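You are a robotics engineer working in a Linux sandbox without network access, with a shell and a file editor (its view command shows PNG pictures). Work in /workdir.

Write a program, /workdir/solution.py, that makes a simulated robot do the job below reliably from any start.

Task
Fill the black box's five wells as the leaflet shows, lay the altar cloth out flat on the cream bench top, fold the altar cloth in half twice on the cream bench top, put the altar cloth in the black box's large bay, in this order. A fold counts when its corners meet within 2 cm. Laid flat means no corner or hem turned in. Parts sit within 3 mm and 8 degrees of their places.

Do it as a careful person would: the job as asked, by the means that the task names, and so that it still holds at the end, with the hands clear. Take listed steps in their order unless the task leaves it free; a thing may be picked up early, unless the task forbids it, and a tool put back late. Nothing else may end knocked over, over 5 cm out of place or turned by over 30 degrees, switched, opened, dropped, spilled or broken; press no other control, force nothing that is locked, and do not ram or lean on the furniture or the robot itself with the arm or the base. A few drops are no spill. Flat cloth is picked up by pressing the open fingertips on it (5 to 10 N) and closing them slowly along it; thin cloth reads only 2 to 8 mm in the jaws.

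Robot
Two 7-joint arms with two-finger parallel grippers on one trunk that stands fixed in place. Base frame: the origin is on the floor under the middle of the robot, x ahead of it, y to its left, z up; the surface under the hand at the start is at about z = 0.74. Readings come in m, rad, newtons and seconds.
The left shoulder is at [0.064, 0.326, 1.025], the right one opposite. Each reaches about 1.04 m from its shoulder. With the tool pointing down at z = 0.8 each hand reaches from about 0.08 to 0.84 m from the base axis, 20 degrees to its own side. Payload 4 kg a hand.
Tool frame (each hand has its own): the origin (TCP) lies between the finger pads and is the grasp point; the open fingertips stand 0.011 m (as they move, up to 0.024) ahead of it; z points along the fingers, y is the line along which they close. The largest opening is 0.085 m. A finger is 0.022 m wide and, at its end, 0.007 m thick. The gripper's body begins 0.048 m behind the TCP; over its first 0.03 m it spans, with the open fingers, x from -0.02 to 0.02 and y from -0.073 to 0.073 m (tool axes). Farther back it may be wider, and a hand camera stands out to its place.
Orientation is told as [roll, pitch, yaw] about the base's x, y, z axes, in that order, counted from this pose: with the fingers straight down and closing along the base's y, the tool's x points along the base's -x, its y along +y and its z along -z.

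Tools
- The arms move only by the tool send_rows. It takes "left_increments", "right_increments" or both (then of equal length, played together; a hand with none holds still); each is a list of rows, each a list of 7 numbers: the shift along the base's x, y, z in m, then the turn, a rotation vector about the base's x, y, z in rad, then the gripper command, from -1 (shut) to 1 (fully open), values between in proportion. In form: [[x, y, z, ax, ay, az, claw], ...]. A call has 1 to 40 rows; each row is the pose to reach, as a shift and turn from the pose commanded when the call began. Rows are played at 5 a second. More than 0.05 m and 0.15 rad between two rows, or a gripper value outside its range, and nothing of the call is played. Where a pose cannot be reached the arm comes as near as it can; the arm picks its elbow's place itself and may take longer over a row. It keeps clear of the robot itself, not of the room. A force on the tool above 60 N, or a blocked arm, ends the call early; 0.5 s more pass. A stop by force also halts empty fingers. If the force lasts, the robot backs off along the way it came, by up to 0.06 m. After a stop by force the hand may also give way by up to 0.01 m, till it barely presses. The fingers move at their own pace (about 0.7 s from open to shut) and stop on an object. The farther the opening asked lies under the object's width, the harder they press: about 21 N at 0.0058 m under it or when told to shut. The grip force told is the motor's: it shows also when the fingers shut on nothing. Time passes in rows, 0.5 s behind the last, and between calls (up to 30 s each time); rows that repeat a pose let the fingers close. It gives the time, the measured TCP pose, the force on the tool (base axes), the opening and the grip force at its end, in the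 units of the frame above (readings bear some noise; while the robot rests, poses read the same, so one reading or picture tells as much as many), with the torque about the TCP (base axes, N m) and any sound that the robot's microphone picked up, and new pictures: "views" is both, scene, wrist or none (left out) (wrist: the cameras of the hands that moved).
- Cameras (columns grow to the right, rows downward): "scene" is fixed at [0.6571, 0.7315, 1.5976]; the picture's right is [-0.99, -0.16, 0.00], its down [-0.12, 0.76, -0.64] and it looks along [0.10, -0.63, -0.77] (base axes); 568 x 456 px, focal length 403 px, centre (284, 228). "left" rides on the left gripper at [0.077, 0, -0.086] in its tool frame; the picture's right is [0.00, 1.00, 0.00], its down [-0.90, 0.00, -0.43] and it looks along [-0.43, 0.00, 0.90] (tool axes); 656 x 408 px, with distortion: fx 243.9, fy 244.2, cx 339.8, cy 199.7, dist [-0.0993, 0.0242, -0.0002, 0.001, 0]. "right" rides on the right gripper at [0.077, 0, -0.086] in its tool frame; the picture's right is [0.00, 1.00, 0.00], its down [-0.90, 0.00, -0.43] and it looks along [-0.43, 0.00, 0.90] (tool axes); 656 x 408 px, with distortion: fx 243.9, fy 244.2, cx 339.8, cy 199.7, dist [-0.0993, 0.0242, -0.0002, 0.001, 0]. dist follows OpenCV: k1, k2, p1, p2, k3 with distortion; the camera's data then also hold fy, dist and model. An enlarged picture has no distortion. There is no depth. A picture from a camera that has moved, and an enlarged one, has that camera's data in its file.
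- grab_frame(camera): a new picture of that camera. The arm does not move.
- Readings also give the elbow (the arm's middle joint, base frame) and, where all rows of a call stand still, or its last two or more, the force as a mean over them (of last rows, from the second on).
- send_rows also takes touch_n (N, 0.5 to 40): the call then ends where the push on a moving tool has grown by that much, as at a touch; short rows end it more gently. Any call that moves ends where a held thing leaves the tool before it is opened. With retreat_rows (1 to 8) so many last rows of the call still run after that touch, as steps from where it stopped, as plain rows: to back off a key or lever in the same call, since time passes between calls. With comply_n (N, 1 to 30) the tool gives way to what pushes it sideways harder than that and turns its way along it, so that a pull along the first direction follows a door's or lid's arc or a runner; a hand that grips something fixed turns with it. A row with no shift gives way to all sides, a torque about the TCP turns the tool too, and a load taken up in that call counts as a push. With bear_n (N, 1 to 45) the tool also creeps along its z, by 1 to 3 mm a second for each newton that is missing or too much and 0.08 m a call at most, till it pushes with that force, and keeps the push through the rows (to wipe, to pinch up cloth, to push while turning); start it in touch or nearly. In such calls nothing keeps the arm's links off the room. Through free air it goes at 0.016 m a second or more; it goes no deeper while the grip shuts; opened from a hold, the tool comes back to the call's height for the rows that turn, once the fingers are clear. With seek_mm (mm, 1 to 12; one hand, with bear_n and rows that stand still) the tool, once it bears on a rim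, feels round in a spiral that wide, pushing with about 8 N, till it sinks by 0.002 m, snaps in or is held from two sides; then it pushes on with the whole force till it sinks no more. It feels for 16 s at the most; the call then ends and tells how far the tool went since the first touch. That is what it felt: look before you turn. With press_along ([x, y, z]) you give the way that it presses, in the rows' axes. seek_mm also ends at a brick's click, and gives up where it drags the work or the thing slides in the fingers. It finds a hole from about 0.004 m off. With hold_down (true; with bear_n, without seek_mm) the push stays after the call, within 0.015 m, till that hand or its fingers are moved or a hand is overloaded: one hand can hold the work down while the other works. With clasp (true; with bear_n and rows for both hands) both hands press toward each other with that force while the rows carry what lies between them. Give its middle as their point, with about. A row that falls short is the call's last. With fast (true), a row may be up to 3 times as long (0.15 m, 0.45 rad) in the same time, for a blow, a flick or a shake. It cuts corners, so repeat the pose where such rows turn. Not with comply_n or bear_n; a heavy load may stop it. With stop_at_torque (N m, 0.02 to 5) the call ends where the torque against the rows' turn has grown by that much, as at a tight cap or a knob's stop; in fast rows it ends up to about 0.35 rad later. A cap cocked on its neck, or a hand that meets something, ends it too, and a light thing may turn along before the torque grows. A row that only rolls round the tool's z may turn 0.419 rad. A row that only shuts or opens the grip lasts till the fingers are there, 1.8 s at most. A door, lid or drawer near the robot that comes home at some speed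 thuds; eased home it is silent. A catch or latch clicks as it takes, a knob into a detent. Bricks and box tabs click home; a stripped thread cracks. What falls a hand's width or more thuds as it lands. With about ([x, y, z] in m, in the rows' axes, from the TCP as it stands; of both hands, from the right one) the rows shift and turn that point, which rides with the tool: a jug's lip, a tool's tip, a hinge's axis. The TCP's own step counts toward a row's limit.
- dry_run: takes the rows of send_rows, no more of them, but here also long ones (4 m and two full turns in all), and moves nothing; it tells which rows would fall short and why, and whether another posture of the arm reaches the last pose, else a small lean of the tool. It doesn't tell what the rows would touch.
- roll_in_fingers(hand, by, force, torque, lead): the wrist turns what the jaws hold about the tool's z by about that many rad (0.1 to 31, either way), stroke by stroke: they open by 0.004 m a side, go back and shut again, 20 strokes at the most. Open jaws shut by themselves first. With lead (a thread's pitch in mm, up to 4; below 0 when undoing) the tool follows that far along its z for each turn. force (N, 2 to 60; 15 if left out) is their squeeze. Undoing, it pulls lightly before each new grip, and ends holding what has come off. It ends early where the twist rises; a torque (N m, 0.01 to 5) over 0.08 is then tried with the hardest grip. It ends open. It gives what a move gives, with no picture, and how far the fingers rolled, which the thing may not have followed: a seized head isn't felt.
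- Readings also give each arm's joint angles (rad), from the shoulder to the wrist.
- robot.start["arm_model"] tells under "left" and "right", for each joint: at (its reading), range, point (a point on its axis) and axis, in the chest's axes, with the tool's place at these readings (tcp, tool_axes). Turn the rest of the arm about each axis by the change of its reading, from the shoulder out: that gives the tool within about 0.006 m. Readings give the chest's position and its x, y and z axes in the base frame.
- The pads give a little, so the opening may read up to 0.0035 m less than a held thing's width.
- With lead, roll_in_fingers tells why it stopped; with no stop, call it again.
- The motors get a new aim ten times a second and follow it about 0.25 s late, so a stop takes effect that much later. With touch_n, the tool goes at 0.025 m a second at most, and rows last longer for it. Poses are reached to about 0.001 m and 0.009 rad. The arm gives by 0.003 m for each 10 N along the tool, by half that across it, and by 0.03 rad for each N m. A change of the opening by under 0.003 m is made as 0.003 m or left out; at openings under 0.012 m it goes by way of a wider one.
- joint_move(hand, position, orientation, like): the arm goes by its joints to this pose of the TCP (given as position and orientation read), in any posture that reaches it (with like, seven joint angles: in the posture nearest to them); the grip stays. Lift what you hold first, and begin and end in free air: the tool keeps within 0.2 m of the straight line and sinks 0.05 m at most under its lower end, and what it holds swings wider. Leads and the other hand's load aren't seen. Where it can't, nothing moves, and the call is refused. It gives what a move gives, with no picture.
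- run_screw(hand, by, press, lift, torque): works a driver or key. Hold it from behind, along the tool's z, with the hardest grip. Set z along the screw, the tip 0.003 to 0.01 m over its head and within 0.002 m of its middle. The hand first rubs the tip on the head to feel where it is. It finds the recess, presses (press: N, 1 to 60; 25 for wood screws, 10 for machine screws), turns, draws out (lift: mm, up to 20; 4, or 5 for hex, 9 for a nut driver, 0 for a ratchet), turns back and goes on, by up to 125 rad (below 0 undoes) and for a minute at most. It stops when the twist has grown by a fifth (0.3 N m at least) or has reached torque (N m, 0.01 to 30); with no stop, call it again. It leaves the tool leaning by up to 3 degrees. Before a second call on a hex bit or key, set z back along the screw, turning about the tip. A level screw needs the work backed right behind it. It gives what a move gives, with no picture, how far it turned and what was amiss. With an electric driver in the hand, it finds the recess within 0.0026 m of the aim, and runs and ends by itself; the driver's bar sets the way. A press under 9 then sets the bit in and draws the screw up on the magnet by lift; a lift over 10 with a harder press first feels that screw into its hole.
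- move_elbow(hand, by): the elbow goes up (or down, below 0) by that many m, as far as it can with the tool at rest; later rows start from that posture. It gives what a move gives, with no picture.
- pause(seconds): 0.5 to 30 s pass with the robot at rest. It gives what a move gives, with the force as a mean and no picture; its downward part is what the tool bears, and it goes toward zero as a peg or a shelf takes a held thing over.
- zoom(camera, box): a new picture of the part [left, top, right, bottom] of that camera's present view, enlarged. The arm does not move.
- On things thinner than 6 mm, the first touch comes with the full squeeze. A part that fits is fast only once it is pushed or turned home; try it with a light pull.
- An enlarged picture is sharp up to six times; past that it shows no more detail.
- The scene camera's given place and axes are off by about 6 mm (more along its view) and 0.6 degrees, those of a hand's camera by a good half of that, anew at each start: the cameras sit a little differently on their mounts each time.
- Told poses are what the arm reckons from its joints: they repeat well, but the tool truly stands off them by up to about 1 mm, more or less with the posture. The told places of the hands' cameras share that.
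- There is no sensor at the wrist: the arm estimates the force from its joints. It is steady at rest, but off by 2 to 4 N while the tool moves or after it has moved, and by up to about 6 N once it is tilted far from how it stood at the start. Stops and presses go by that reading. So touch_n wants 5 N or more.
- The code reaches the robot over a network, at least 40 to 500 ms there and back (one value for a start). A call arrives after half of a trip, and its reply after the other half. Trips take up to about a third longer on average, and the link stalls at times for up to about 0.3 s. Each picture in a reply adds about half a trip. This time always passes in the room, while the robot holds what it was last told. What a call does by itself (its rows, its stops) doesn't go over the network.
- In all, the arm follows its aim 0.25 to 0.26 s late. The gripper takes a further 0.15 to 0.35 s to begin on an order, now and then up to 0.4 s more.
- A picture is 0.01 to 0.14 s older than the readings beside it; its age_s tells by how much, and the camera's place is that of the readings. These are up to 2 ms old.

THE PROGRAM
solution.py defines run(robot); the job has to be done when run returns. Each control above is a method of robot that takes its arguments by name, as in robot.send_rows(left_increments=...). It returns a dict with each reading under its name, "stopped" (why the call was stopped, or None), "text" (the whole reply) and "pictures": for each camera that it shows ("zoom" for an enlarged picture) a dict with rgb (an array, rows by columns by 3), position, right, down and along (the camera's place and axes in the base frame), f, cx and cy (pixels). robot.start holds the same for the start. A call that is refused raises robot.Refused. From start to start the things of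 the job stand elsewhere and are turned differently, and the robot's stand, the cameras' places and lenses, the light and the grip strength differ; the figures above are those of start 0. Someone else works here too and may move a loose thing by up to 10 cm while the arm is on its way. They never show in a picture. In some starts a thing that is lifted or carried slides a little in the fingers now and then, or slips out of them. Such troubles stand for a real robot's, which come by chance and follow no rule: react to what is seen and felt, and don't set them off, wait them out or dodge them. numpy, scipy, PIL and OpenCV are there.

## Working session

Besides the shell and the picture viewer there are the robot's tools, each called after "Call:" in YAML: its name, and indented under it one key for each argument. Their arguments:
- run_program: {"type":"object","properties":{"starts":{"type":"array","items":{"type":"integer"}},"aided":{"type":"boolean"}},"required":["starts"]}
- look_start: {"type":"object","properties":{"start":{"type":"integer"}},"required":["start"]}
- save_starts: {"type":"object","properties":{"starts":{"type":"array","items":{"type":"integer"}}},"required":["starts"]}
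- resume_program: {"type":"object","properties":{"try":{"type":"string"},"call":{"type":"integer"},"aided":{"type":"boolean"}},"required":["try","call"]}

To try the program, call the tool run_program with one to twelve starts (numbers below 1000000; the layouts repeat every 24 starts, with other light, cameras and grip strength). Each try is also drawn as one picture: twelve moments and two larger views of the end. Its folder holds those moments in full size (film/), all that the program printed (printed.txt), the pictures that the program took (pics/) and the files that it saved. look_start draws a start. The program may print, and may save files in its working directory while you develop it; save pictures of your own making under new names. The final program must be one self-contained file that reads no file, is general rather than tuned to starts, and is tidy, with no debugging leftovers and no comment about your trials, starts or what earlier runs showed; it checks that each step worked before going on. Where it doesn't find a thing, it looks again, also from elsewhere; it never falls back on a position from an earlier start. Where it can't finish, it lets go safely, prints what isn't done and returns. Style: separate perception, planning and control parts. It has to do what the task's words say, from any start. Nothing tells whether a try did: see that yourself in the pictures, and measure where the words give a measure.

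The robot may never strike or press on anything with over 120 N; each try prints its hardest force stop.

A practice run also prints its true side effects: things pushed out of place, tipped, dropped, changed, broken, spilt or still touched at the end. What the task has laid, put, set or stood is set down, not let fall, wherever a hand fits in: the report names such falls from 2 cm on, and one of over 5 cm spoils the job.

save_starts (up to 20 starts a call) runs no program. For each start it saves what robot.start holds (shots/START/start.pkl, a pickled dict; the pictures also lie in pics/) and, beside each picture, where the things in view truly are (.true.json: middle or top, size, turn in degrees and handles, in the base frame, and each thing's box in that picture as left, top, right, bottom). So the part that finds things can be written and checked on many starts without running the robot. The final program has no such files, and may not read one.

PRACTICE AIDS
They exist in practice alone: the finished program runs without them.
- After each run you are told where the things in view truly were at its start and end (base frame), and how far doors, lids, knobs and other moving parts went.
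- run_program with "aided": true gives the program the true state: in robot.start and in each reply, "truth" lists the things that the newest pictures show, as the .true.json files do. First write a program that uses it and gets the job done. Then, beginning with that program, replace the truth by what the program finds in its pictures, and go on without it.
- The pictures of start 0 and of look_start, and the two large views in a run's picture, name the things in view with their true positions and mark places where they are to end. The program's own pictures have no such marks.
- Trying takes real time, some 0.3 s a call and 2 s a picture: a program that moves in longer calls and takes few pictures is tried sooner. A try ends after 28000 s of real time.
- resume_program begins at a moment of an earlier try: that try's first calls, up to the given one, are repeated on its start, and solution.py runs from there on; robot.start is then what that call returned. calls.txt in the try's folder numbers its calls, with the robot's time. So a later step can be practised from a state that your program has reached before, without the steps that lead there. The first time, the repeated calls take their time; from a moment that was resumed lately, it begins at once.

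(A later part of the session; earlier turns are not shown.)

```bash
cd /workdir; cat src/f2_plan_cloth.py; cat dev/x1.py; cat dev/e46.py; cat dev/e45.py
```

```text
# ======================================================================================
# Planning: the cloth
# ======================================================================================

TOUCH_Z = 0.765     # of the TCP when the fingertips stand on the bench
HELD_BELOW = 0.018  # from the TCP down to the pinched cloth
TIGHT, ROOMY = 0.004, 0.02  # reach to spare for a move to be made now, and for one that is only foreseen
CORNER_INSET, CORNER_LEAN, TAUT_SPAN, WIPE_INSET = 0.035, 0.35, 0.245, 0.028


@dataclass(frozen=True)
class Sweep:
    """How held cloth is lifted and laid down again."""
    lift: tuple       # the held line's shift toward the trailing side, and its height, before it travels
    waypoints: tuple  # its distance from where it ends, its height, the hands' tilt, and their further swing for reach
    lead: float       # the laid cloth reaches from this far before the held line
    trail: float      # to this far behind it
    width: float
    border: float     # bench left free before it


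HANG = Sweep((0.0, 1.0), ((0.4, 1.2, 0.3, 1.1), (0.36, 1.12, 0.3, 1.0), (0.2, 0.95, 0.3, 0.8), (0.05, 0.81, 0.15, 0.5),
                          (0.0, 0.773, 0.0, 0.5)), 0.03, 0.39, 0.22, 0.05)
SPREAD = Sweep((0.0, 0.95), ((0.3, 1.075, 0.5, 1.0), (0.28, 1.035, 0.5, 1.0), (0.16, 0.915, 0.4, 0.8),
                             (0.05, 0.805, 0.15, 0.4), (0.0, 0.771, 0.0, 0.3)), 0.025, 0.291, 0.316, 0.025)
FIRST_FOLD = Sweep((0.0, 0.9), ((0.19, 0.935, 0.0, 0.5), (0.175, 0.905, 0.0, 0.5), (0.12, 0.845, 0.0, 0.4),
                                (0.05, 0.795, 0.0, 0.3), (0.0, 0.772, 0.0, 0.2)), 0.016, 0.142, 0.316, 0.02)
SECOND_FOLD = Sweep((0.0, 0.85), ((0.22, 0.92, 0.0, 0.5), (0.21, 0.90, 0.3, 0.4), (0.12, 0.865, 0.3, 0.3),
                                  (0.0, 0.783, 0.3, 0.2)), 0.0, 0.155, 0.158, 0.04)
STOW = Sweep((0.1, 0.955), ((0.16, 0.955, 0.0, 0.5), (0.16, 0.909, 0.3, 0.4), (0.12, 0.879, 0.3, 0.3),
                            (0.05, 0.824, 0.3, 0.2), (0.0, 0.784, 0.3, 0.1)), 0.015, 0.145, 0.158, 0.0)


def tipped(way, angle):
    """The turn that swings downward fingers toward this bearing."""
    return turn(-angle * heading(way + PI / 2))


def hands_apart(poses):
    """Whether the two arms with their hands and cameras keep clear of each other, uncrossed."""
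    if len(poses) < 2:
        return True
    balls = []
    for hand in HANDS:
        at, axes = poses[hand]
        wrist = at - WRIST_TO_TCP * axes[:, 2]
        elbow = wrist - FOREARM * forearm_way(wrist - SHOULDER[hand])
        balls.append(np.vstack([np.linspace(wrist, elbow, 6), np.linspace(elbow, SHOULDER[hand], 7)[1:3],
                                at - np.outer((0.05, 0.12, 0.18, 0.24), axes[:, 2]), at + axes @ CAMERA_SEAT]))
    radii = np.array([0.053] * 8 + [0.04, 0.042, 0.048, 0.048, 0.03])
    gaps = np.linalg.norm(balls[0][:, None] - balls[1], axis=-1) - radii[:, None] - radii
    return gaps.min() > 0 and balls[0][0, 1] > balls[1][0, 1] - 0.04


@dataclass
class Pinch:
    """Where the fingers gather a ridge of cloth, the bearing of the ridge on the camera's side and the lean along it."""
    point: np.ndarray
    facing: float
    lean: float

    def pose(self, z=TOUCH_Z):
        return at_height(self.point, z), tool(self.facing, self.lean)


def pinches_along(hand, point, ridge, leans, margin):
    """The pinches in reach whose fingers lean along the ridge by these angles; the camera stays on the upper side."""
    options = [Pinch(point, wrap(ridge + flip), lean * np.cos(flip)) for lean in leans for flip in (0.0, PI)]
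    return [pinch for pinch in options if pinch.lean > -0.2 and reaches(hand, *pinch.pose(), margin)]


@dataclass
class Hold:
    """The pinches {hand: Pinch} that hold the cloth, and a frame on their line that heads the way it is to trail."""
    pinches: dict
    line: Frame

    def poses(self, line, z, tilt, slack, margin):
        """The hands' poses with the held line brought to `line` at this height, or None."""
        poses = {}
        for hand, pinch in self.pinches.items():
            point = line.point(*self.line.local(pinch.point), z - HELD_BELOW)
            held = -HELD_BELOW * pinch.pose()[1][2]
            axes = tipped(line.yaw, tilt) @ tool(pinch.facing + line.yaw - self.line.yaw, pinch.lean)
            swings = (tipped(bearing(point - SHOULDER[hand]), swing) @ axes for swing in np.arange(0, slack + 0.01, 0.1))
            poses[hand] = next(((point - swung @ held, swung) for swung in swings
                                if spare_reach(hand, point - swung @ held, swung) > margin), None)
            if not poses[hand]:
                return None
        return poses if hands_apart(poses) else None

    def route(self, goal, sweep, margin):
        """The hands' poses from the lift on until the cloth is laid with its held line on `goal`, or None."""
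        back, top, tilt, slack = sweep.waypoints[0]
        swing, lifted = wrap(goal.yaw - self.line.yaw), self.line.point(sweep.lift[0], 0, 0)
        stations = [(Frame((1 - share) * lifted + share * goal.point(back, 0, 0), self.line.yaw + share * swing),
                     top if share else sweep.lift[1], share * tilt, slack)
                    for share in np.linspace(0, 1, 3 + int(abs(swing) / 0.45))[:-1]]
        stations += [(Frame(goal.point(back, 0, 0), goal.yaw), *rest) for back, *rest in sweep.waypoints]
        route = []
        for station in reversed(stations):
            route.insert(0, self.poses(*station, margin))
            if not route[0]:
                return None
        return route


def footprint(goal, sweep, trail=None):
    """The laid cloth's corners, counter-clockwise from the left end of the held side."""
    lead, trail, half = -sweep.lead, trail or sweep.trail, sweep.width / 2
    return np.array([goal.point(*corner, goal.origin[2]) for corner in ((lead, half), (lead, -half), (trail, -half), (trail, half))])


class Layout:
    """Plans where on the bench the cloth is worked, so that each later step stays in reach."""

    def __init__(self, bench, box, box_hand, usual):
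        """With `usual`, only the leans of the hands that suit each step best are tried."""
        self.bench, self.box, self.box_hand, self.usual = bench, box, box_hand, usual
        self.places, self.foreseen = {}, {}

    def leans(self, best, others):
        return best if self.usual else best + others

    def is_free(self, quad):
        """Whether the four-sided patch lies on the bench's front half, with room for the hands beside the box."""
        rim = np.vstack([np.linspace(a, b, 8) for a, b in zip(quad, np.roll(quad, 1, 0))])
        wells = np.array([well_of(self.box, part) for part in PARTS])
        aheads = self.bench.local(rim)[:, 0]
        return (0.01 < aheads.min() and aheads.max() < 0.38 and box_clearance(self.box, rim).min() > 0.04
                and np.linalg.norm(rim[:, None] - wells, axis=-1).min() > 0.11)

    def is_clear(self, point):
        """Whether fingertips can press here: on the bench beside the box, or well inside its bay."""
        return (0.012 < self.bench.local(point)[0] < 0.38 and box_clearance(self.box, point) > 0.05
                or np.abs(self.box.local(point)).max() < BAY_HALF - 0.055)

    def goals(self, sweep):
        """Free places for the held line, those first that lie near the robot with the cloth trailing away from it."""
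        if sweep not in self.places:
            options, depth = [], sweep.lead + sweep.trail
            for quarter, ahead, left in itertools.product(range(4), (0.0, 0.035, 0.08), np.arange(-0.6, 0.61, 0.03)):
                way = self.bench.yaw + quarter * PI / 2
                middle = self.bench.point(sweep.border + ahead + (sweep.width if quarter % 2 else depth) / 2, left, BENCH_Z)
                goal = Frame(middle + (sweep.lead - depth / 2) * heading(way), way)
                if self.is_free(footprint(goal, sweep, max(sweep.trail, sweep.waypoints[1][0]))):
                    options.append((abs(middle[1]) + 2 * ahead + 0.2 * abs(wrap(way)), goal))
            self.places[sweep] = [goal for _, goal in sorted(options, key=lambda option: option[0])]
        return self.places[sweep]

    def allows(self, step, quad):
        """Whether a later step could be planned, with reach to spare, for cloth that lies on this patch."""
        key = step, quad.round(3).tobytes()
        if key not in self.foreseen:
            self.foreseen[key] = bool(step(self, quad, ROOMY))
        return self.foreseen[key]

    def lay(self, hold, sweep, margin, then=None):
        """A goal and the route that lays the held cloth there, such that the step `then` can follow; or None."""
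        if hold.poses(hold.line, sweep.lift[1], 0.0, sweep.waypoints[0][3], margin):
            for goal in self.goals(sweep):
                route = hold.route(goal, sweep, margin)
                if route and (not then or self.allows(then, footprint(goal, sweep))):
                    return goal, route
        return None

    def landing(self, point):
        """Places where hanging cloth can be set down, the nearest to this point first."""
        spots = self.bench.grid([0.1], np.arange(-0.5, 0.51, 0.03), BENCH_Z)[0]
        return sorted(spots, key=lambda spot: span(spot, point) + (box_clearance(self.box, spot) < 0.18))

    # ---- spreading

    def corner_pinches(self, hand, corner):
        point = corner.point + CORNER_INSET * heading(corner.inward)
        return [pinch for askew in (0.0, 0.5, -0.5) if self.is_clear(point) for pinch in
                pinches_along(hand, point, corner.inward + askew, (CORNER_LEAN, 0.1, 0.6, -0.35, -0.6), TIGHT)]

    @staticmethod
    def squared(pinches, corners, width):
        """The hold on two corners, counter-clockwise {hand: Corner}, as it is once their edge is this wide."""
        first, second = (pinches[hand].point for hand in corners)
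        line, square = Frame((first + second) / 2, bearing(second - first) + PI / 2), {}
        for (hand, corner), side in zip(corners.items(), (1, -1)):
            flipped = np.cos(pinches[hand].facing - corner.inward) < 0
            square[hand] = Pinch(line.point(0, side * width / 2, 0), line.yaw - side * PI / 4 + PI * flipped,
                                 0.0 if flipped else CORNER_LEAN)
        return Hold(square, line)

    def spread(self, first, second):
        """Which hand takes which of two neighbouring corners, and how: ({hand: Corner}, {hand: Pinch}) or None."""
        for hands in sorted(itertools.permutations(HANDS), key=lambda hands: (second.point - first.point)[1] * OUTWARD[hands[0]]):
            corners = dict(zip(hands, (first, second)))
            for pair in itertools.product(*(self.corner_pinches(hand, corners[hand])[:4] for hand in hands)):
                pinches = dict(zip(hands, pair))
                hold = self.squared(pinches, corners, TAUT_SPAN)
                if (hands_apart({hand: pinch.pose() for hand, pinch in pinches.items()})
                        and all(turns_freely(hand, pinches[hand], hold.pinches[hand]) for hand in hands)
                        and hold.poses(hold.line, 0.86, 0.0, 0.6, TIGHT) and self.lay_flat(hold)):
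                    return corners, pinches
        return None

    def choose_pair(self, outline, attempt):
        """The most promising spread. Later attempts draw lots between close ones, so that none repeats for ever."""
        corners, lots = [corner for corner in outline.corners() if corner.merit > 0.5], np.random.default_rng(attempt)
        pairs = [(first, second) for first, second in zip(corners, corners[1:] + corners[:1])
                 if 0.19 < span(first.point, second.point) < CLOTH_SIDE + 0.015 and outline.area > 0.4 * CLOTH_SIDE ** 2]
        pairs.sort(key=lambda pair: -pair[0].merit - pair[1].merit - 0.1 * attempt * lots.random()
                   - 0.2 * np.sin(self.bench.yaw - bearing(pair[1].point - pair[0].point)))
        return next(filter(None, itertools.starmap(self.spread, pairs)), None)

    def choose_one(self, outline, attempt):
        """The hold on a corner, or failing that on any clear place, with the goal and route that lay the cloth out."""
        lots = np.random.default_rng(attempt)
        corners = sorted(outline.corners(), key=lambda corner: -corner.merit - 0.1 * attempt * lots.random())
        inside = [Corner(outline.middle + share * (point - outline.middle), bearing(outline.middle - point), 0.0)
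                  for share in (0.3, 0.7) for point in outline.points[::30]]
        for corner in corners + inside:
            for hand in sorted(HANDS, key=lambda hand: span(corner.point, SHOULDER[hand])):
                for pinch in self.corner_pinches(hand, corner)[:1]:
                    hold = Hold({hand: pinch}, Frame(pinch.point, corner.inward))
                    plan = self.lay(hold, HANG, TIGHT)
                    if plan:
                        return hold, *plan
        return None

    def wipe(self, hand, corner, goal):
        """The poses that slide the corner under the fingertips until it lies like the goal, or None."""
        ends = [end.point + WIPE_INSET * heading(end.inward) for end in (corner, goal)]
        swing, poses = np.clip(wrap(goal.inward - corner.inward), -1.2, 1.2), []
        for share in np.linspace(0, 1, 4):
            at = at_height((1 - share) * ends[0] + share * ends[1], TOUCH_Z)
            away, facing = bearing(at - SHOULDER[hand]), bearing(ends[0] - SHOULDER[hand]) + (share - 0.5) * swing
            leaning = (tipped(away, lean) @ tool(facing) for lean in (0.25, 0.38, 0.5, 0.65, 0.8) if self.is_clear(at))
            poses.append(next(((at, axes) for axes in leaning if reaches(hand, at, axes, TIGHT)), None))
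        return poses if all(poses) else None

    def wipes(self, moves):
        """Hands for the first of these moves (corner, goal) that one can make, and for a second along with it."""
        options = [(hand, self.wipe(hand, *move), move[0]) for move in moves
                   for hand in sorted(HANDS, key=lambda hand: -OUTWARD[hand] * (move[1].point - moves[0][1].point)[1]
                                      + 0.01 * span(move[1].point, SHOULDER[hand]))]
        options = [option for option in options if option[1]]
        for first, second in itertools.combinations(options, 2):
            if first[2] is options[0][2] and first[2] is not second[2] and first[0] != second[0] and all(
                    hands_apart({first[0]: one, second[0]: other}) for one, other in zip(first[1], second[1])):
                return {first[0]: first[1], second[0]: second[1]}
        return {options[0][0]: options[0][1]} if options else None

    def draw_out(self, outline):
        """The wipe that draws the plainest corner out of the heap, along the bench and clear of its edge."""
        for corner in sorted(outline.corners(), key=lambda corner: -corner.merit)[:3]:
            left = self.bench.local(outline.middle)[1]
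            side = np.sign(self.bench.local(corner.point)[1] - left)
            for length in (0.3, 0.25, 0.2):
                goal = self.bench.point(0.16, left + side * length, BENCH_Z)
                wipes = self.wipes([(corner, Corner(goal, bearing(outline.middle - goal), 1.0))])
                if wipes:
                    return wipes
        return None

    def square_up(self, outline):
        """The wipes that bring the outline's four corners toward a square that can be folded."""
        corners = outline.four_corners()
        if not corners:
            return None
        points = np.array([corner.point for corner in corners])
        near = self.bench.local(points.mean(0))[1]
        for left in sorted(np.arange(-0.6, 0.61, 0.015), key=lambda left: abs(left - near)):
            square = footprint(Frame(self.bench.point(SPREAD.border + SPREAD.lead, left, BENCH_Z), self.bench.yaw), SPREAD)
            if self.is_free(square) and self.allows(Layout.first_fold, square):
                square = in_order_of(points, square)
                outward = (square - square.mean(0)) / span(square[0], square.mean(0))
                gains = ((square - points) * outward).sum(1) + 0.3 * np.linalg.norm(square - points, axis=1)
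                return self.wipes([(corners[k], Corner(square[k] + 0.006 * outward[k], bearing(-outward[k]), 1.0))
                                   for k in np.argsort(-gains) if gains[k] > -0.01 or gains[k] == gains.max()])
        return None

    def lay_flat(self, hold):
        return self.lay(hold, SPREAD, TIGHT, Layout.first_fold)

    # ---- folding

    @staticmethod
    def holds_across(ends, insets, leans, shift, margin):
        """The two-hand holds on the line between these ends; each hand's leans count inward. The half that comes
        to lie on top takes the shorter way round the crease, so the line is shifted toward it."""
        way = bearing(ends[1] - ends[0])
        orders = sorted(itertools.permutations(HANDS), key=lambda hands: np.sin(way) * OUTWARD[hands[0]])
        for hands, trailing in itertools.product(orders, (way + PI / 2, way - PI / 2)):
            line = np.array(ends) + shift * heading(trailing)
            options = [pinches_along(hand, end + inset * heading(inward), inward, choice, margin)[:2]
                       for hand, end, inset, inward, choice in zip(hands, line, insets, (way, way + PI), leans)]
            for pair in itertools.product(*options):
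                if hands_apart({hand: pinch.pose() for hand, pinch in zip(hands, pair)}):
                    yield Hold(dict(zip(hands, pair)), Frame(line.mean(0), trailing))

    def first_fold(self, quad, margin):
        """The hold, goal and route that fold the flat cloth, or None."""
        middles, leans = (quad + np.roll(quad, -1, 0)) / 2, self.leans((0.35, 0.5), (0.15, -0.1, -0.35))
        holds = [hold for k in (0, 1) for hold in self.holds_across(middles[k::2], (0.026, 0.026), (leans, leans), 0.003, margin)]
        for hold in sorted(holds, key=lambda hold: -np.cos(hold.line.yaw - self.bench.yaw)):
            plan = self.lay(hold, FIRST_FOLD, margin, Layout.second_fold)
            if plan:
                return hold, *plan
        return None

    def second_fold(self, quad, margin):
        """The same for the halved cloth, whose crease runs between its first two corners. The crease's hand comes first."""
        ends = (quad[0] + quad[1]) / 2, (quad[2] + quad[3]) / 2
        leans = (0.5, 0.6), self.leans((0.08, -0.05), (0.3, -0.2))
        for hold in self.holds_across(ends, (0.018, 0.02), leans, 0.003, margin):
            plan = self.lay(hold, SECOND_FOLD, margin, Layout.stow)
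            if plan:
                return hold, *plan
        return None

    def stow(self, quad, margin):
        """The hold on the last crease, between the first two corners, and the goal and route into the bay; or None."""
        hand, way = self.box_hand, bearing(quad[1] - quad[0]) + PI / 2
        point = (quad[0] + quad[1]) / 2 + 0.032 * heading(way)
        for pinch in pinches_along(hand, point, way + PI / 2, self.leans((0.0,), (0.3, -0.3, 0.55, -0.55)), margin + 0.03):
            hold = Hold({hand: pinch}, Frame(point, way))
            plan = self.into_bay(hold, margin)
            if plan:
                return hold, *plan
        return None

    def into_bay(self, hold, margin):
        """The cloth never leads toward the wells, where the hand would meet the parts."""
        ways = self.box.yaw + np.array([0.0, PI / 2, -PI / 2])
        for way in sorted(ways, key=lambda way: abs(wrap(way - hold.line.yaw))):
            goal = Frame(self.box.origin - (STOW.trail - STOW.lead) / 2 * heading(way), way)
            route = hold.route(goal, STOW, margin)
            if route:
                return goal, route
        return None


def turns_freely(hand, before, after):
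    """Whether the wrist gets from one pinch's facing to the other's the short way round."""
    return abs(free_facing(hand, *before.pose(), before.facing) - free_facing(hand, *after.pose(), after.facing)) < PI
def gaps2(A,F):
    c=np.array(tr(A)['own_corners']); l=F.local(c); log('   local',' '.join('(%.0f %.0f %.0f)'%(1000*a,1000*b,1000*(p[2]-0.74)) for (a,b),p in zip(l,c)),'maxgap %.0f'%max(1000*np.linalg.norm(a-b) for a in c for b in c),'top',tr(A)['top_z'])
def classic(A,E,C,quad,h='left',IN=0.032,W=0.042,T0=0.15,T1=0.35,ALLOW=0.0,ZE=0.778,APEX=0.885,F=9,pics=True):
    a,b=(quad[1]+quad[2])/2,(quad[3]+quad[0])/2; way=bearing(b-a); d=heading(way); Fr=Frame(b,way); f=way-PI/2
    ax=tipped(way,T0)@tool(f); p=at_height(a+d*(IN-W/2-0.02*np.sin(T0)),TOUCH_Z)
    C.bring({h:(at_height(p,0.85),ax)},0.85,W); C.press({h:(p,ax)},W)
    A.go(h,Step(rows=4),Step(A.place(h)+W/2*d,opening=0.0,rows=6),Step(),bear_n=F,press_along=DOWNWARD); log('closed',Fr.local(A.place(h)),A.opening(h)); gaps2(A,Fr)
    L=span(a,b)/2-IN; m=(a+b)/2; P=lambda s,z:at_height(m+d*s,z)
    A.go(h,Step(P(-L,0.79),rows=2),Step(P(-0.6*L,0.845),tool(f)),Step(P(0,APEX)),speed=0.025); log('apex',A.opening(h)); gaps2(A,Fr); pics and E.look(h)
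    A.go(h,Step(P(0.6*L,0.835),tipped(way,-T1)@tool(f)),speed=0.025); gaps2(A,Fr); pics and E.look(h)
    A.go(h,Step(P(L-ALLOW+0.02*np.sin(T1),ZE)),speed=0.02); log('down',Fr.local(A.place(h)),A.opening(h)); gaps2(A,Fr); pics and E.look(h)
    C.release([h],0.04); gaps2(A,Fr)
    A.go(h,Step(P(0.06,0.89)-0.06*heading(f),tool(f,0.3),0.085)); E.look(h); gaps2(A,Fr)
def gaps2(A,F):
    c=np.array(tr(A)['own_corners']); l=F.local(c); log('   local',' '.join('(%.0f %.0f %.0f)'%(1000*a,1000*b,1000*(p[2]-0.74)) for (a,b),p in zip(l,c)),'maxgap %.0f'%max(1000*np.linalg.norm(a-b) for a in c for b in c),'top',tr(A)['top_z'])
def classic(A,E,C,quad,h='left',IN=0.032,W=0.042,T0=0.15,T1=0.35,ALLOW=0.0,ZE=0.778,APEX=0.885,F=9,pics=True):
    a,b=(quad[1]+quad[2])/2,(quad[3]+quad[0])/2; way=bearing(b-a); d=heading(way); Fr=Frame(b,way); f=way-PI/2
    ax=tipped(way,T0)@tool(f); p=at_height(a+d*(IN-W/2-0.02*np.sin(T0)),TOUCH_Z)
    C.bring({h:(at_height(p,0.85),ax)},0.85,W); C.press({h:(p,ax)},W)
    A.go(h,Step(rows=4),Step(A.place(h)+W/2*d,opening=0.0,rows=6),Step(),bear_n=F,press_along=DOWNWARD); log('closed',Fr.local(A.place(h)),A.opening(h)); gaps2(A,Fr)
    L=span(a,b)/2-IN; m=(a+b)/2; P=lambda s,z:at_height(m+d*s,z)
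    A.go(h,Step(P(-L,0.79),rows=2),Step(P(-0.6*L,0.845),tool(f)),Step(P(0,APEX)),speed=0.025); log('apex',A.opening(h)); gaps2(A,Fr); pics and E.look(h)
    A.go(h,Step(P(0.6*L,0.835),tipped(way,-T1)@tool(f)),speed=0.025); gaps2(A,Fr); pics and E.look(h)
    A.go(h,Step(P(L-ALLOW+0.02*np.sin(T1),ZE)),speed=0.02); log('down',Fr.local(A.place(h)),A.opening(h)); gaps2(A,Fr); pics and E.look(h)
    C.release([h],0.04); gaps2(A,Fr)
    A.go(h,Step(P(0.06,0.89)-0.06*heading(f),tool(f,0.3),0.085)); E.look(h); gaps2(A,Fr)
DEBUG=False
def run(robot):
    A,E,W,C=boot3(robot); quad=C.lay_flat()
    hold,goal,route=C.plan(Layout.first_fold,quad,TIGHT); goal=Frame(np.array([0.576,0.13,0.74]),0.0); route=hold.route(goal,FIRST_FOLD,0)
    C.hover(hold.pinches); C.take_layer(hold); C.lay(hold,goal,route,FIRST_FOLD); quad=C.measure(footprint(goal,FIRST_FOLD))
    classic(A,E,C,quad)
    log('real',_time.time()-_T0)
DEBUG=True; STOP=3
def run(robot):
    A,E,W,C=boot3(robot)
    try: C.fold_and_stow(); log('DONE')
    except (ZeroDivisionError,Failed) as e: log('stop',e)
    show(A,'end'); log('cpu',_time.process_time(),'real',_time.time()-_T0)
```

```bash
cd /workdir; cat src/a_head.py src/b_reach.py src/c_control.py src/g_eyes.py src/z_dev.py
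```

```text
"""Altar kit: fill the five wells, lay the cloth flat, fold it twice and put it in the bay."""
import functools
import itertools
from dataclasses import dataclass

import cv2
import numpy as np
from scipy.optimize import least_squares
from scipy.spatial.transform import Rotation

PI = np.pi
UP = np.array([0.0, 0.0, 1.0])
HANDS = ("left", "right")
BENCH_Z = 0.74
FULL_OPEN = 0.085


class Failed(Exception):
    """A step cannot be finished."""


# ======================================================================================
# Geometry
# ======================================================================================

def turn(vector):
    return cv2.Rodrigues(np.array(vector, float))[0]


def heading(angle):
    return np.array([np.cos(angle), np.sin(angle), 0.0])


def bearing(vector):
    return float(np.arctan2(vector[1], vector[0]))


def wrap(angle, period=2 * PI):
    return (angle + period / 2) % period - period / 2


def unit(vector):
    return np.asarray(vector, float) / np.linalg.norm(vector)


def at_height(point, z):
    return np.array([point[0], point[1], z])


def span(a, b):
    """Horizontal distance."""
    return float(np.hypot(a[0] - b[0], a[1] - b[1]))


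@dataclass
class Frame:
    """A level frame: a point, and the bearing of its first axis."""
    origin: np.ndarray
    yaw: float

    def point(self, ahead, left, z):
        return at_height(self.origin + ahead * heading(self.yaw) + left * heading(self.yaw + PI / 2), z)

    def local(self, points):
        """(ahead, left) of these points."""
        return (np.asarray(points) - self.origin) @ np.column_stack([heading(self.yaw), heading(self.yaw + PI / 2)])

    def grid(self, aheads, lefts, z):
        return (at_height(self.origin, z) + np.asarray(aheads)[:, None, None] * heading(self.yaw)
                + np.asarray(lefts)[None, :, None] * heading(self.yaw + PI / 2))


TOOL_DOWN = np.diag([-1.0, 1.0, -1.0])


def tool(facing, lean=0.0, side=0.0):
    """Tool axes with the camera on the side `facing`. The fingers swing from straight down
    toward that side by `lean`, and then about the level facing axis toward its left by `side`."""
    return turn(UP * facing) @ turn([side, 0, 0]) @ turn([0, -lean, 0]) @ turn(UP * PI) @ TOOL_DOWN


def swing_and_facing(axes):
    """Split tool axes into the least swing from straight down and the facing before it."""
    normal = np.array([axes[1, 2], -axes[0, 2], 0.0])
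    size = np.linalg.norm(normal)
    swing = normal / size * np.arctan2(size, -axes[2, 2]) if size > 1e-9 else np.zeros(3)
    return swing, bearing(turn(-swing) @ axes[:, 0])


# ======================================================================================
# Planning: reach
# ======================================================================================

SHOULDER = {"left": np.array([0.06, 0.33, 1.025]), "right": np.array([0.06, -0.33, 1.025])}
OUTWARD = {"left": 1.0, "right": -1.0}
WRIST_TO_TCP, UPPER_ARM, FOREARM = 0.3095, 0.42, 0.314
CAMERA_SEAT = np.array([0.077, 0.0, -0.086])
PLUMB_LEAN = 0.445  # the lean at which a hand's camera looks straight down


def nearer_hand(point):
    return min(HANDS, key=lambda hand: span(point, SHOULDER[hand]))


def rest_pose(hand):
    return SHOULDER[hand] + [0.38, 0.1 * OUTWARD[hand], 0.0], tool(0.0, 0.2)


def wrist_offset(hand, at, axes):
    return at - WRIST_TO_TCP * axes[:, 2] - SHOULDER[hand]


def forearm_bearing(hand, at, axes):
    return bearing(wrist_offset(hand, at, axes) + 0.05 * heading(0.0)) - 0.25 * OUTWARD[hand]


def free_facing(hand, at, axes, facing):
    """The same facing, counted within the last joint's range."""
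    middle = forearm_bearing(hand, at, axes)
    return middle + wrap(facing - middle)


def forearm_way(wrist):
    """The forearm's direction, elbow up, with the wrist at this offset from the shoulder."""
    length, level = np.linalg.norm(wrist), np.hypot(wrist[0], wrist[1])
    dip = np.arccos(np.clip((length ** 2 + FOREARM ** 2 - UPPER_ARM ** 2) / (2 * length * FOREARM), -1, 1))
    slope = np.arctan2(wrist[2], level) - dip
    return np.array([wrist[0] / level * np.cos(slope), wrist[1] / level * np.cos(slope), np.sin(slope)])


def spare_reach(hand, at, axes):
    """The room in metres that the pose leaves to the arm's nearest limit; below 0 it is out of reach."""
    wrist = wrist_offset(hand, at, axes)
    length = np.linalg.norm(wrist)
    if length > UPPER_ARM + FOREARM:
        return UPPER_ARM + FOREARM - 0.004 - length
    bend = np.arccos(np.clip(forearm_way(wrist) @ axes[:, 2], -1, 1))
    twist = abs(wrap(swing_and_facing(axes)[1] - forearm_bearing(hand, at, axes)))
    return min(UPPER_ARM + FOREARM - 0.004 - length, length - 0.27, 0.2 * (2.0 - bend), 0.2 * (2.6 - twist))


def easy_posture(hand, at):
    inward = -OUTWARD[hand] * bearing(at - SHOULDER[hand])
    return [inward - 0.4, 0.6, -0.6, 1.4, 0.3, 1.5, -0.4]


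def viewpoint(hand, target, distance, facings, leans=(PLUMB_LEAN, 0.6, 0.75, 0.9, 1.05, 1.2), ahead=0.0):
    """The first pose in reach whose camera has the target at this distance, `ahead` rad above its axis."""
    for lean, facing in itertools.product(leans, facings):
        axes = tool(facing, lean)
        slant = lean - PLUMB_LEAN + ahead
        camera = target + distance * (np.cos(slant) * UP - np.sin(slant) * heading(facing))
        at = camera - axes @ CAMERA_SEAT
        if spare_reach(hand, at, axes) > 0.005:
            return at, axes
    return None


# ======================================================================================
# Control: the arms
# ======================================================================================


@dataclass
class Step:
    """A waypoint of one hand. What is None stays as it is."""
    at: object = None
    axes: object = None
    opening: object = None
    rows: int = 1


class Arms:
    """Moves the hands through absolute poses and keeps the latest readings."""

    def __init__(self, robot):
        self.robot = robot
        self.reading = robot.start
        self.asked = {hand: FULL_OPEN if self.opening(hand) > 0.08 else 0.0 if self.opening(hand) < 0.01
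                      else self.opening(hand) for hand in HANDS}

    def place(self, hand):
        return np.array(self.reading[hand + "_position"], float)

    def axes(self, hand):
        return Rotation.from_euler("xyz", self.reading[hand + "_orientation"]).as_matrix() @ TOOL_DOWN

    def opening(self, hand):
        return self.reading[hand + "_opening"]

    def force(self, hand):
        return np.array(self.reading[hand + "_contact_force"], float)

    def poses(self, paths, speed=0.048, spin=0.14):
        """One pose for each row and hand. The hands pass their waypoints together, and each
        wrist turns the way that stays clear of its last joint's end."""
        now, poses = {}, {hand: [] for hand in paths}
        for hand in paths:
            swing, facing = swing_and_facing(self.axes(hand))
            now[hand] = np.r_[self.place(hand), swing, free_facing(hand, self.place(hand), self.axes(hand), facing),
                              self.asked[hand]]
        for steps in itertools.zip_longest(*paths.values(), fillvalue=Step()):
            goal, count = {}, 1
            for hand, step in zip(paths, steps):
                new = now[hand].copy()
                if step.at is not None:
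                    new[:3] = step.at
                if step.axes is not None:
                    new[3:6], facing = swing_and_facing(step.axes)
                    new[6] = free_facing(hand, new[:3], step.axes, facing)
                if step.opening is not None:
                    new[7] = step.opening
                change = new - now[hand]
                angle = np.linalg.norm(change[3:6] + UP * change[6]) * (1 + 0.4 * np.linalg.norm(new[3:6]))
                count = max(count, step.rows, int(np.ceil(np.linalg.norm(change[:3]) / speed - 1e-6)),
                            int(np.ceil(angle / spin - 1e-6)))
                goal[hand] = new
            for hand in paths:
                for state in np.linspace(now[hand], goal[hand], count + 1)[1:]:
                    poses[hand].append((state[:3], turn(state[3:6]) @ tool(state[6]), state[7]))
            now = goal
        return poses

    @staticmethod
    def _rows(poses, place, axes):
        return [[*map(float, at - place), *map(float, Rotation.from_matrix(to @ axes.T).as_rotvec()),
                 float(np.clip(2 * opening / FULL_OPEN - 1, -1, 1))] for at, to, opening in poses]

    def move(self, paths, speed=0.048, spin=0.14, **options):
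        """Play the waypoints {hand: [Step]}. True if nothing stopped the call or fell short."""
        poses = self.poses(paths, speed, spin)
        base = {hand: (self.place(hand), self.axes(hand)) for hand in paths}
        total = len(next(iter(poses.values())))
        for first in range(0, total, 40):
            part = {hand: poses[hand][first:first + 40] for hand in paths}
            rows = {hand + "_increments": self._rows(part[hand], *base[hand]) for hand in paths}
            self.reading = self.robot.send_rows(**rows, **options)
            if self.reading["stopped"] or "out of reach" in self.reading["text"]:
                "changed by as much" in (self.reading["stopped"] or "") or log("stop", self.reading["stopped"], [l for l in self.reading["text"].split("\n") if "reach" in l])  # DEV
                return False
            for hand in paths:
                base[hand], self.asked[hand] = part[hand][-1][:2], part[hand][-1][2]
        return True

    def go(self, hand, *steps, **options):
        return self.move({hand: list(steps)}, **options)

    def travel(self, hand, at, axes, height, opening=None):
        """Go to the pose by way of this height, or higher where either end lies higher."""
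        here, steps = self.place(hand), []
        if here[2] < height - 0.005:
            steps.append(Step(at_height(here, height)))
        steps.append(Step(at_height(at, max(at[2], height)), axes, opening))
        if at[2] < height:
            steps.append(Step(at))
        return self.go(hand, *steps)

    def settle(self, hand, at, axes):
        """Take out what is left between the measured pose and the wanted one."""
        for _ in range(2):
            slant = np.linalg.norm(Rotation.from_matrix(axes @ self.axes(hand).T).as_rotvec())
            if np.linalg.norm(self.place(hand) - at) > 0.0004 or slant > 0.006:
                self.go(hand, Step(at, axes))

    def reset_posture(self, hand, at, axes):
        """Go by the joints into the elbow-up posture with the wrist mid-range."""
        angles = Rotation.from_matrix(axes @ TOOL_DOWN).as_euler("xyz")
        self.reading = self.robot.joint_move(hand=hand, position=list(map(float, at)),
                                             orientation=list(map(float, angles)), like=easy_posture(hand, at))

    def wait(self, seconds):
        self.reading = self.robot.pause(seconds=seconds)


class Eyes:
    """Takes pictures with the hands' cameras and keeps what is known about these."""

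    def __init__(self, robot, arms):
        self.robot, self.arms = robot, arms
        self.mount = {hand: np.zeros(6) for hand in HANDS}
        self.lens = {hand: robot.start["pictures"][hand] for hand in HANDS}
        self.white = {hand: bench_colour(self.lens[hand]["rgb"]) for hand in HANDS}
        self.seat = {}
        for hand in HANDS:
            view, axes = View(self.lens[hand]), arms.axes(hand)
            self.seat[hand] = axes.T @ (view.origin - arms.place(hand)), axes.T @ view.axes

    def view(self, hand, picture):
        return View(picture, self.mount[hand], self.white[hand])

    def expected(self, hand):
        """The camera as it stands now, without a new picture."""
        shift, axes = (self.arms.axes(hand) @ part for part in self.seat[hand])
        return self.view(hand, {**self.lens[hand], "position": self.arms.place(hand) + shift,
                                "right": axes[:, 0], "down": axes[:, 1], "along": axes[:, 2]})

    def look(self, hand, rebalance=False):
        """A new picture. With `rebalance` the bench top in it sets the camera's white."""
        picture = self.robot.grab_frame(camera=hand)["pictures"][hand]
        if rebalance:
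            self.white[hand] = bench_colour(picture["rgb"])
        return self.view(hand, picture)

    def close_up(self, hand, points, margin):
        """An enlarged picture that holds these points with a margin in metres round them."""
        camera = self.expected(hand)
        points = np.reshape(points, (-1, 3))
        pixels, margin = camera.project(points), margin / camera.pixel_size(points.mean(0))
        low, high = pixels.min(0) - margin, pixels.max(0) + margin
        half = min(max(np.max((high - low) / camera.size), 1 / 6), 1) * camera.size / 2
        middle = np.clip((low + high) / 2, half, camera.size - half)
        box = [int(v) for v in (*(middle - half), *(middle + half))]
        return self.view(hand, self.robot.zoom(camera=hand, box=box)["pictures"]["zoom"])
import time as _time, pickle as _pickle
_T0=_time.time(); _ARMS=[None]
def log(*a):
    t=_ARMS[0].reading['time_s'] if _ARMS[0] else 0
    print('[%5.1f]'%t,*[np.round(x,4).tolist() if isinstance(x,(np.ndarray,float)) else x for x in a],flush=True)
def tr(A,name='altar cloth'):
    return {t['name']:t for t in A.reading.get('truth',[])}.get(name)
def show(A,tag=''):
    t=tr(A)
    if not t: log(tag,'no cloth truth'); return
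    c=np.array(t['own_corners']); g=[(i,j,np.linalg.norm(c[i]-c[j])) for i in range(4) for j in range(i+1,4)]
    log(tag,'open',t['lies_open'],'top',t['top_z'],' '.join('(%.3f %.3f %.3f)'%tuple(p) for p in c),' '.join('%d%d:%.0f'%(i,j,1000*d) for i,j,d in g)); return c
def tell(A,part,pose=None,facing=0):
    t=tr(A,part.name)
    if not t: return ''
    if pose is None: return 'TRUE %s tilt %s yaw %s z %s'%(t['centre'],t.get('tilt'),t['yaw'],t['foot_top_z'])
    return 'TRUE d %s dz %.4f tilt %s'%(Frame(pose.foot,facing).local(np.array(t['centre'])).round(4).tolist(),t['foot_top_z'][0]-pose.foot[2],t.get('tilt'))
def boot(robot):
    r=robot.pause(seconds=0.5); g=lambda h:1.0 if r[h+'_opening']>0.08 else -1.0 if r[h+'_opening']<0.01 else r[h+'_opening']/0.0425-1
    robot.start=robot.send_rows(left_increments=[[0,0,0,0,0,0,g('left')]],right_increments=[[0,0,0,0,0,0,g('right')]],views='wrist')
    A=Arms(robot); _ARMS[0]=A; E=Eyes(robot,A); t=tr(A,'cream bench top'); yaw=wrap(np.radians(t['yaw']),PI)
    top=np.array(t.get('top',t.get('centre'))); return A,E,Frame(heading(yaw)*(top@heading(yaw)-0.36),yaw)
DEBUG=False; STOP=0
def boot2(robot,lead=None):
    A,E,bench=boot(robot); W=Wells(A,E,bench); W.seated=set(PARTS); W.prepare()
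    return A,E,W,Cloth(A,E,W)
MOUNTS={(0.77,-0.38):[0.0026, -0.0038, -0.0004, 0.002, -0.0033, -0.0024]}
def boot3(robot):
    A,E,bench=boot(robot); W=Wells(A,E,bench); W.seated=set(PARTS)
    T={t['name']:t for t in robot.grab_frame(camera='scene')['truth']}; bx=T['altar kit box']; by=np.radians(bx['yaw'])
    W.box=Frame(at_height(np.array(bx['centre'])-0.026*heading(by),0.745),by)
    E.mount['right']=np.array(MOUNTS[min(MOUNTS,key=lambda k:span(k,bx['centre']))])
    C=Cloth(A,E,W); C.place=np.array(T['altar cloth']['centre']); return A,E,W,C
```

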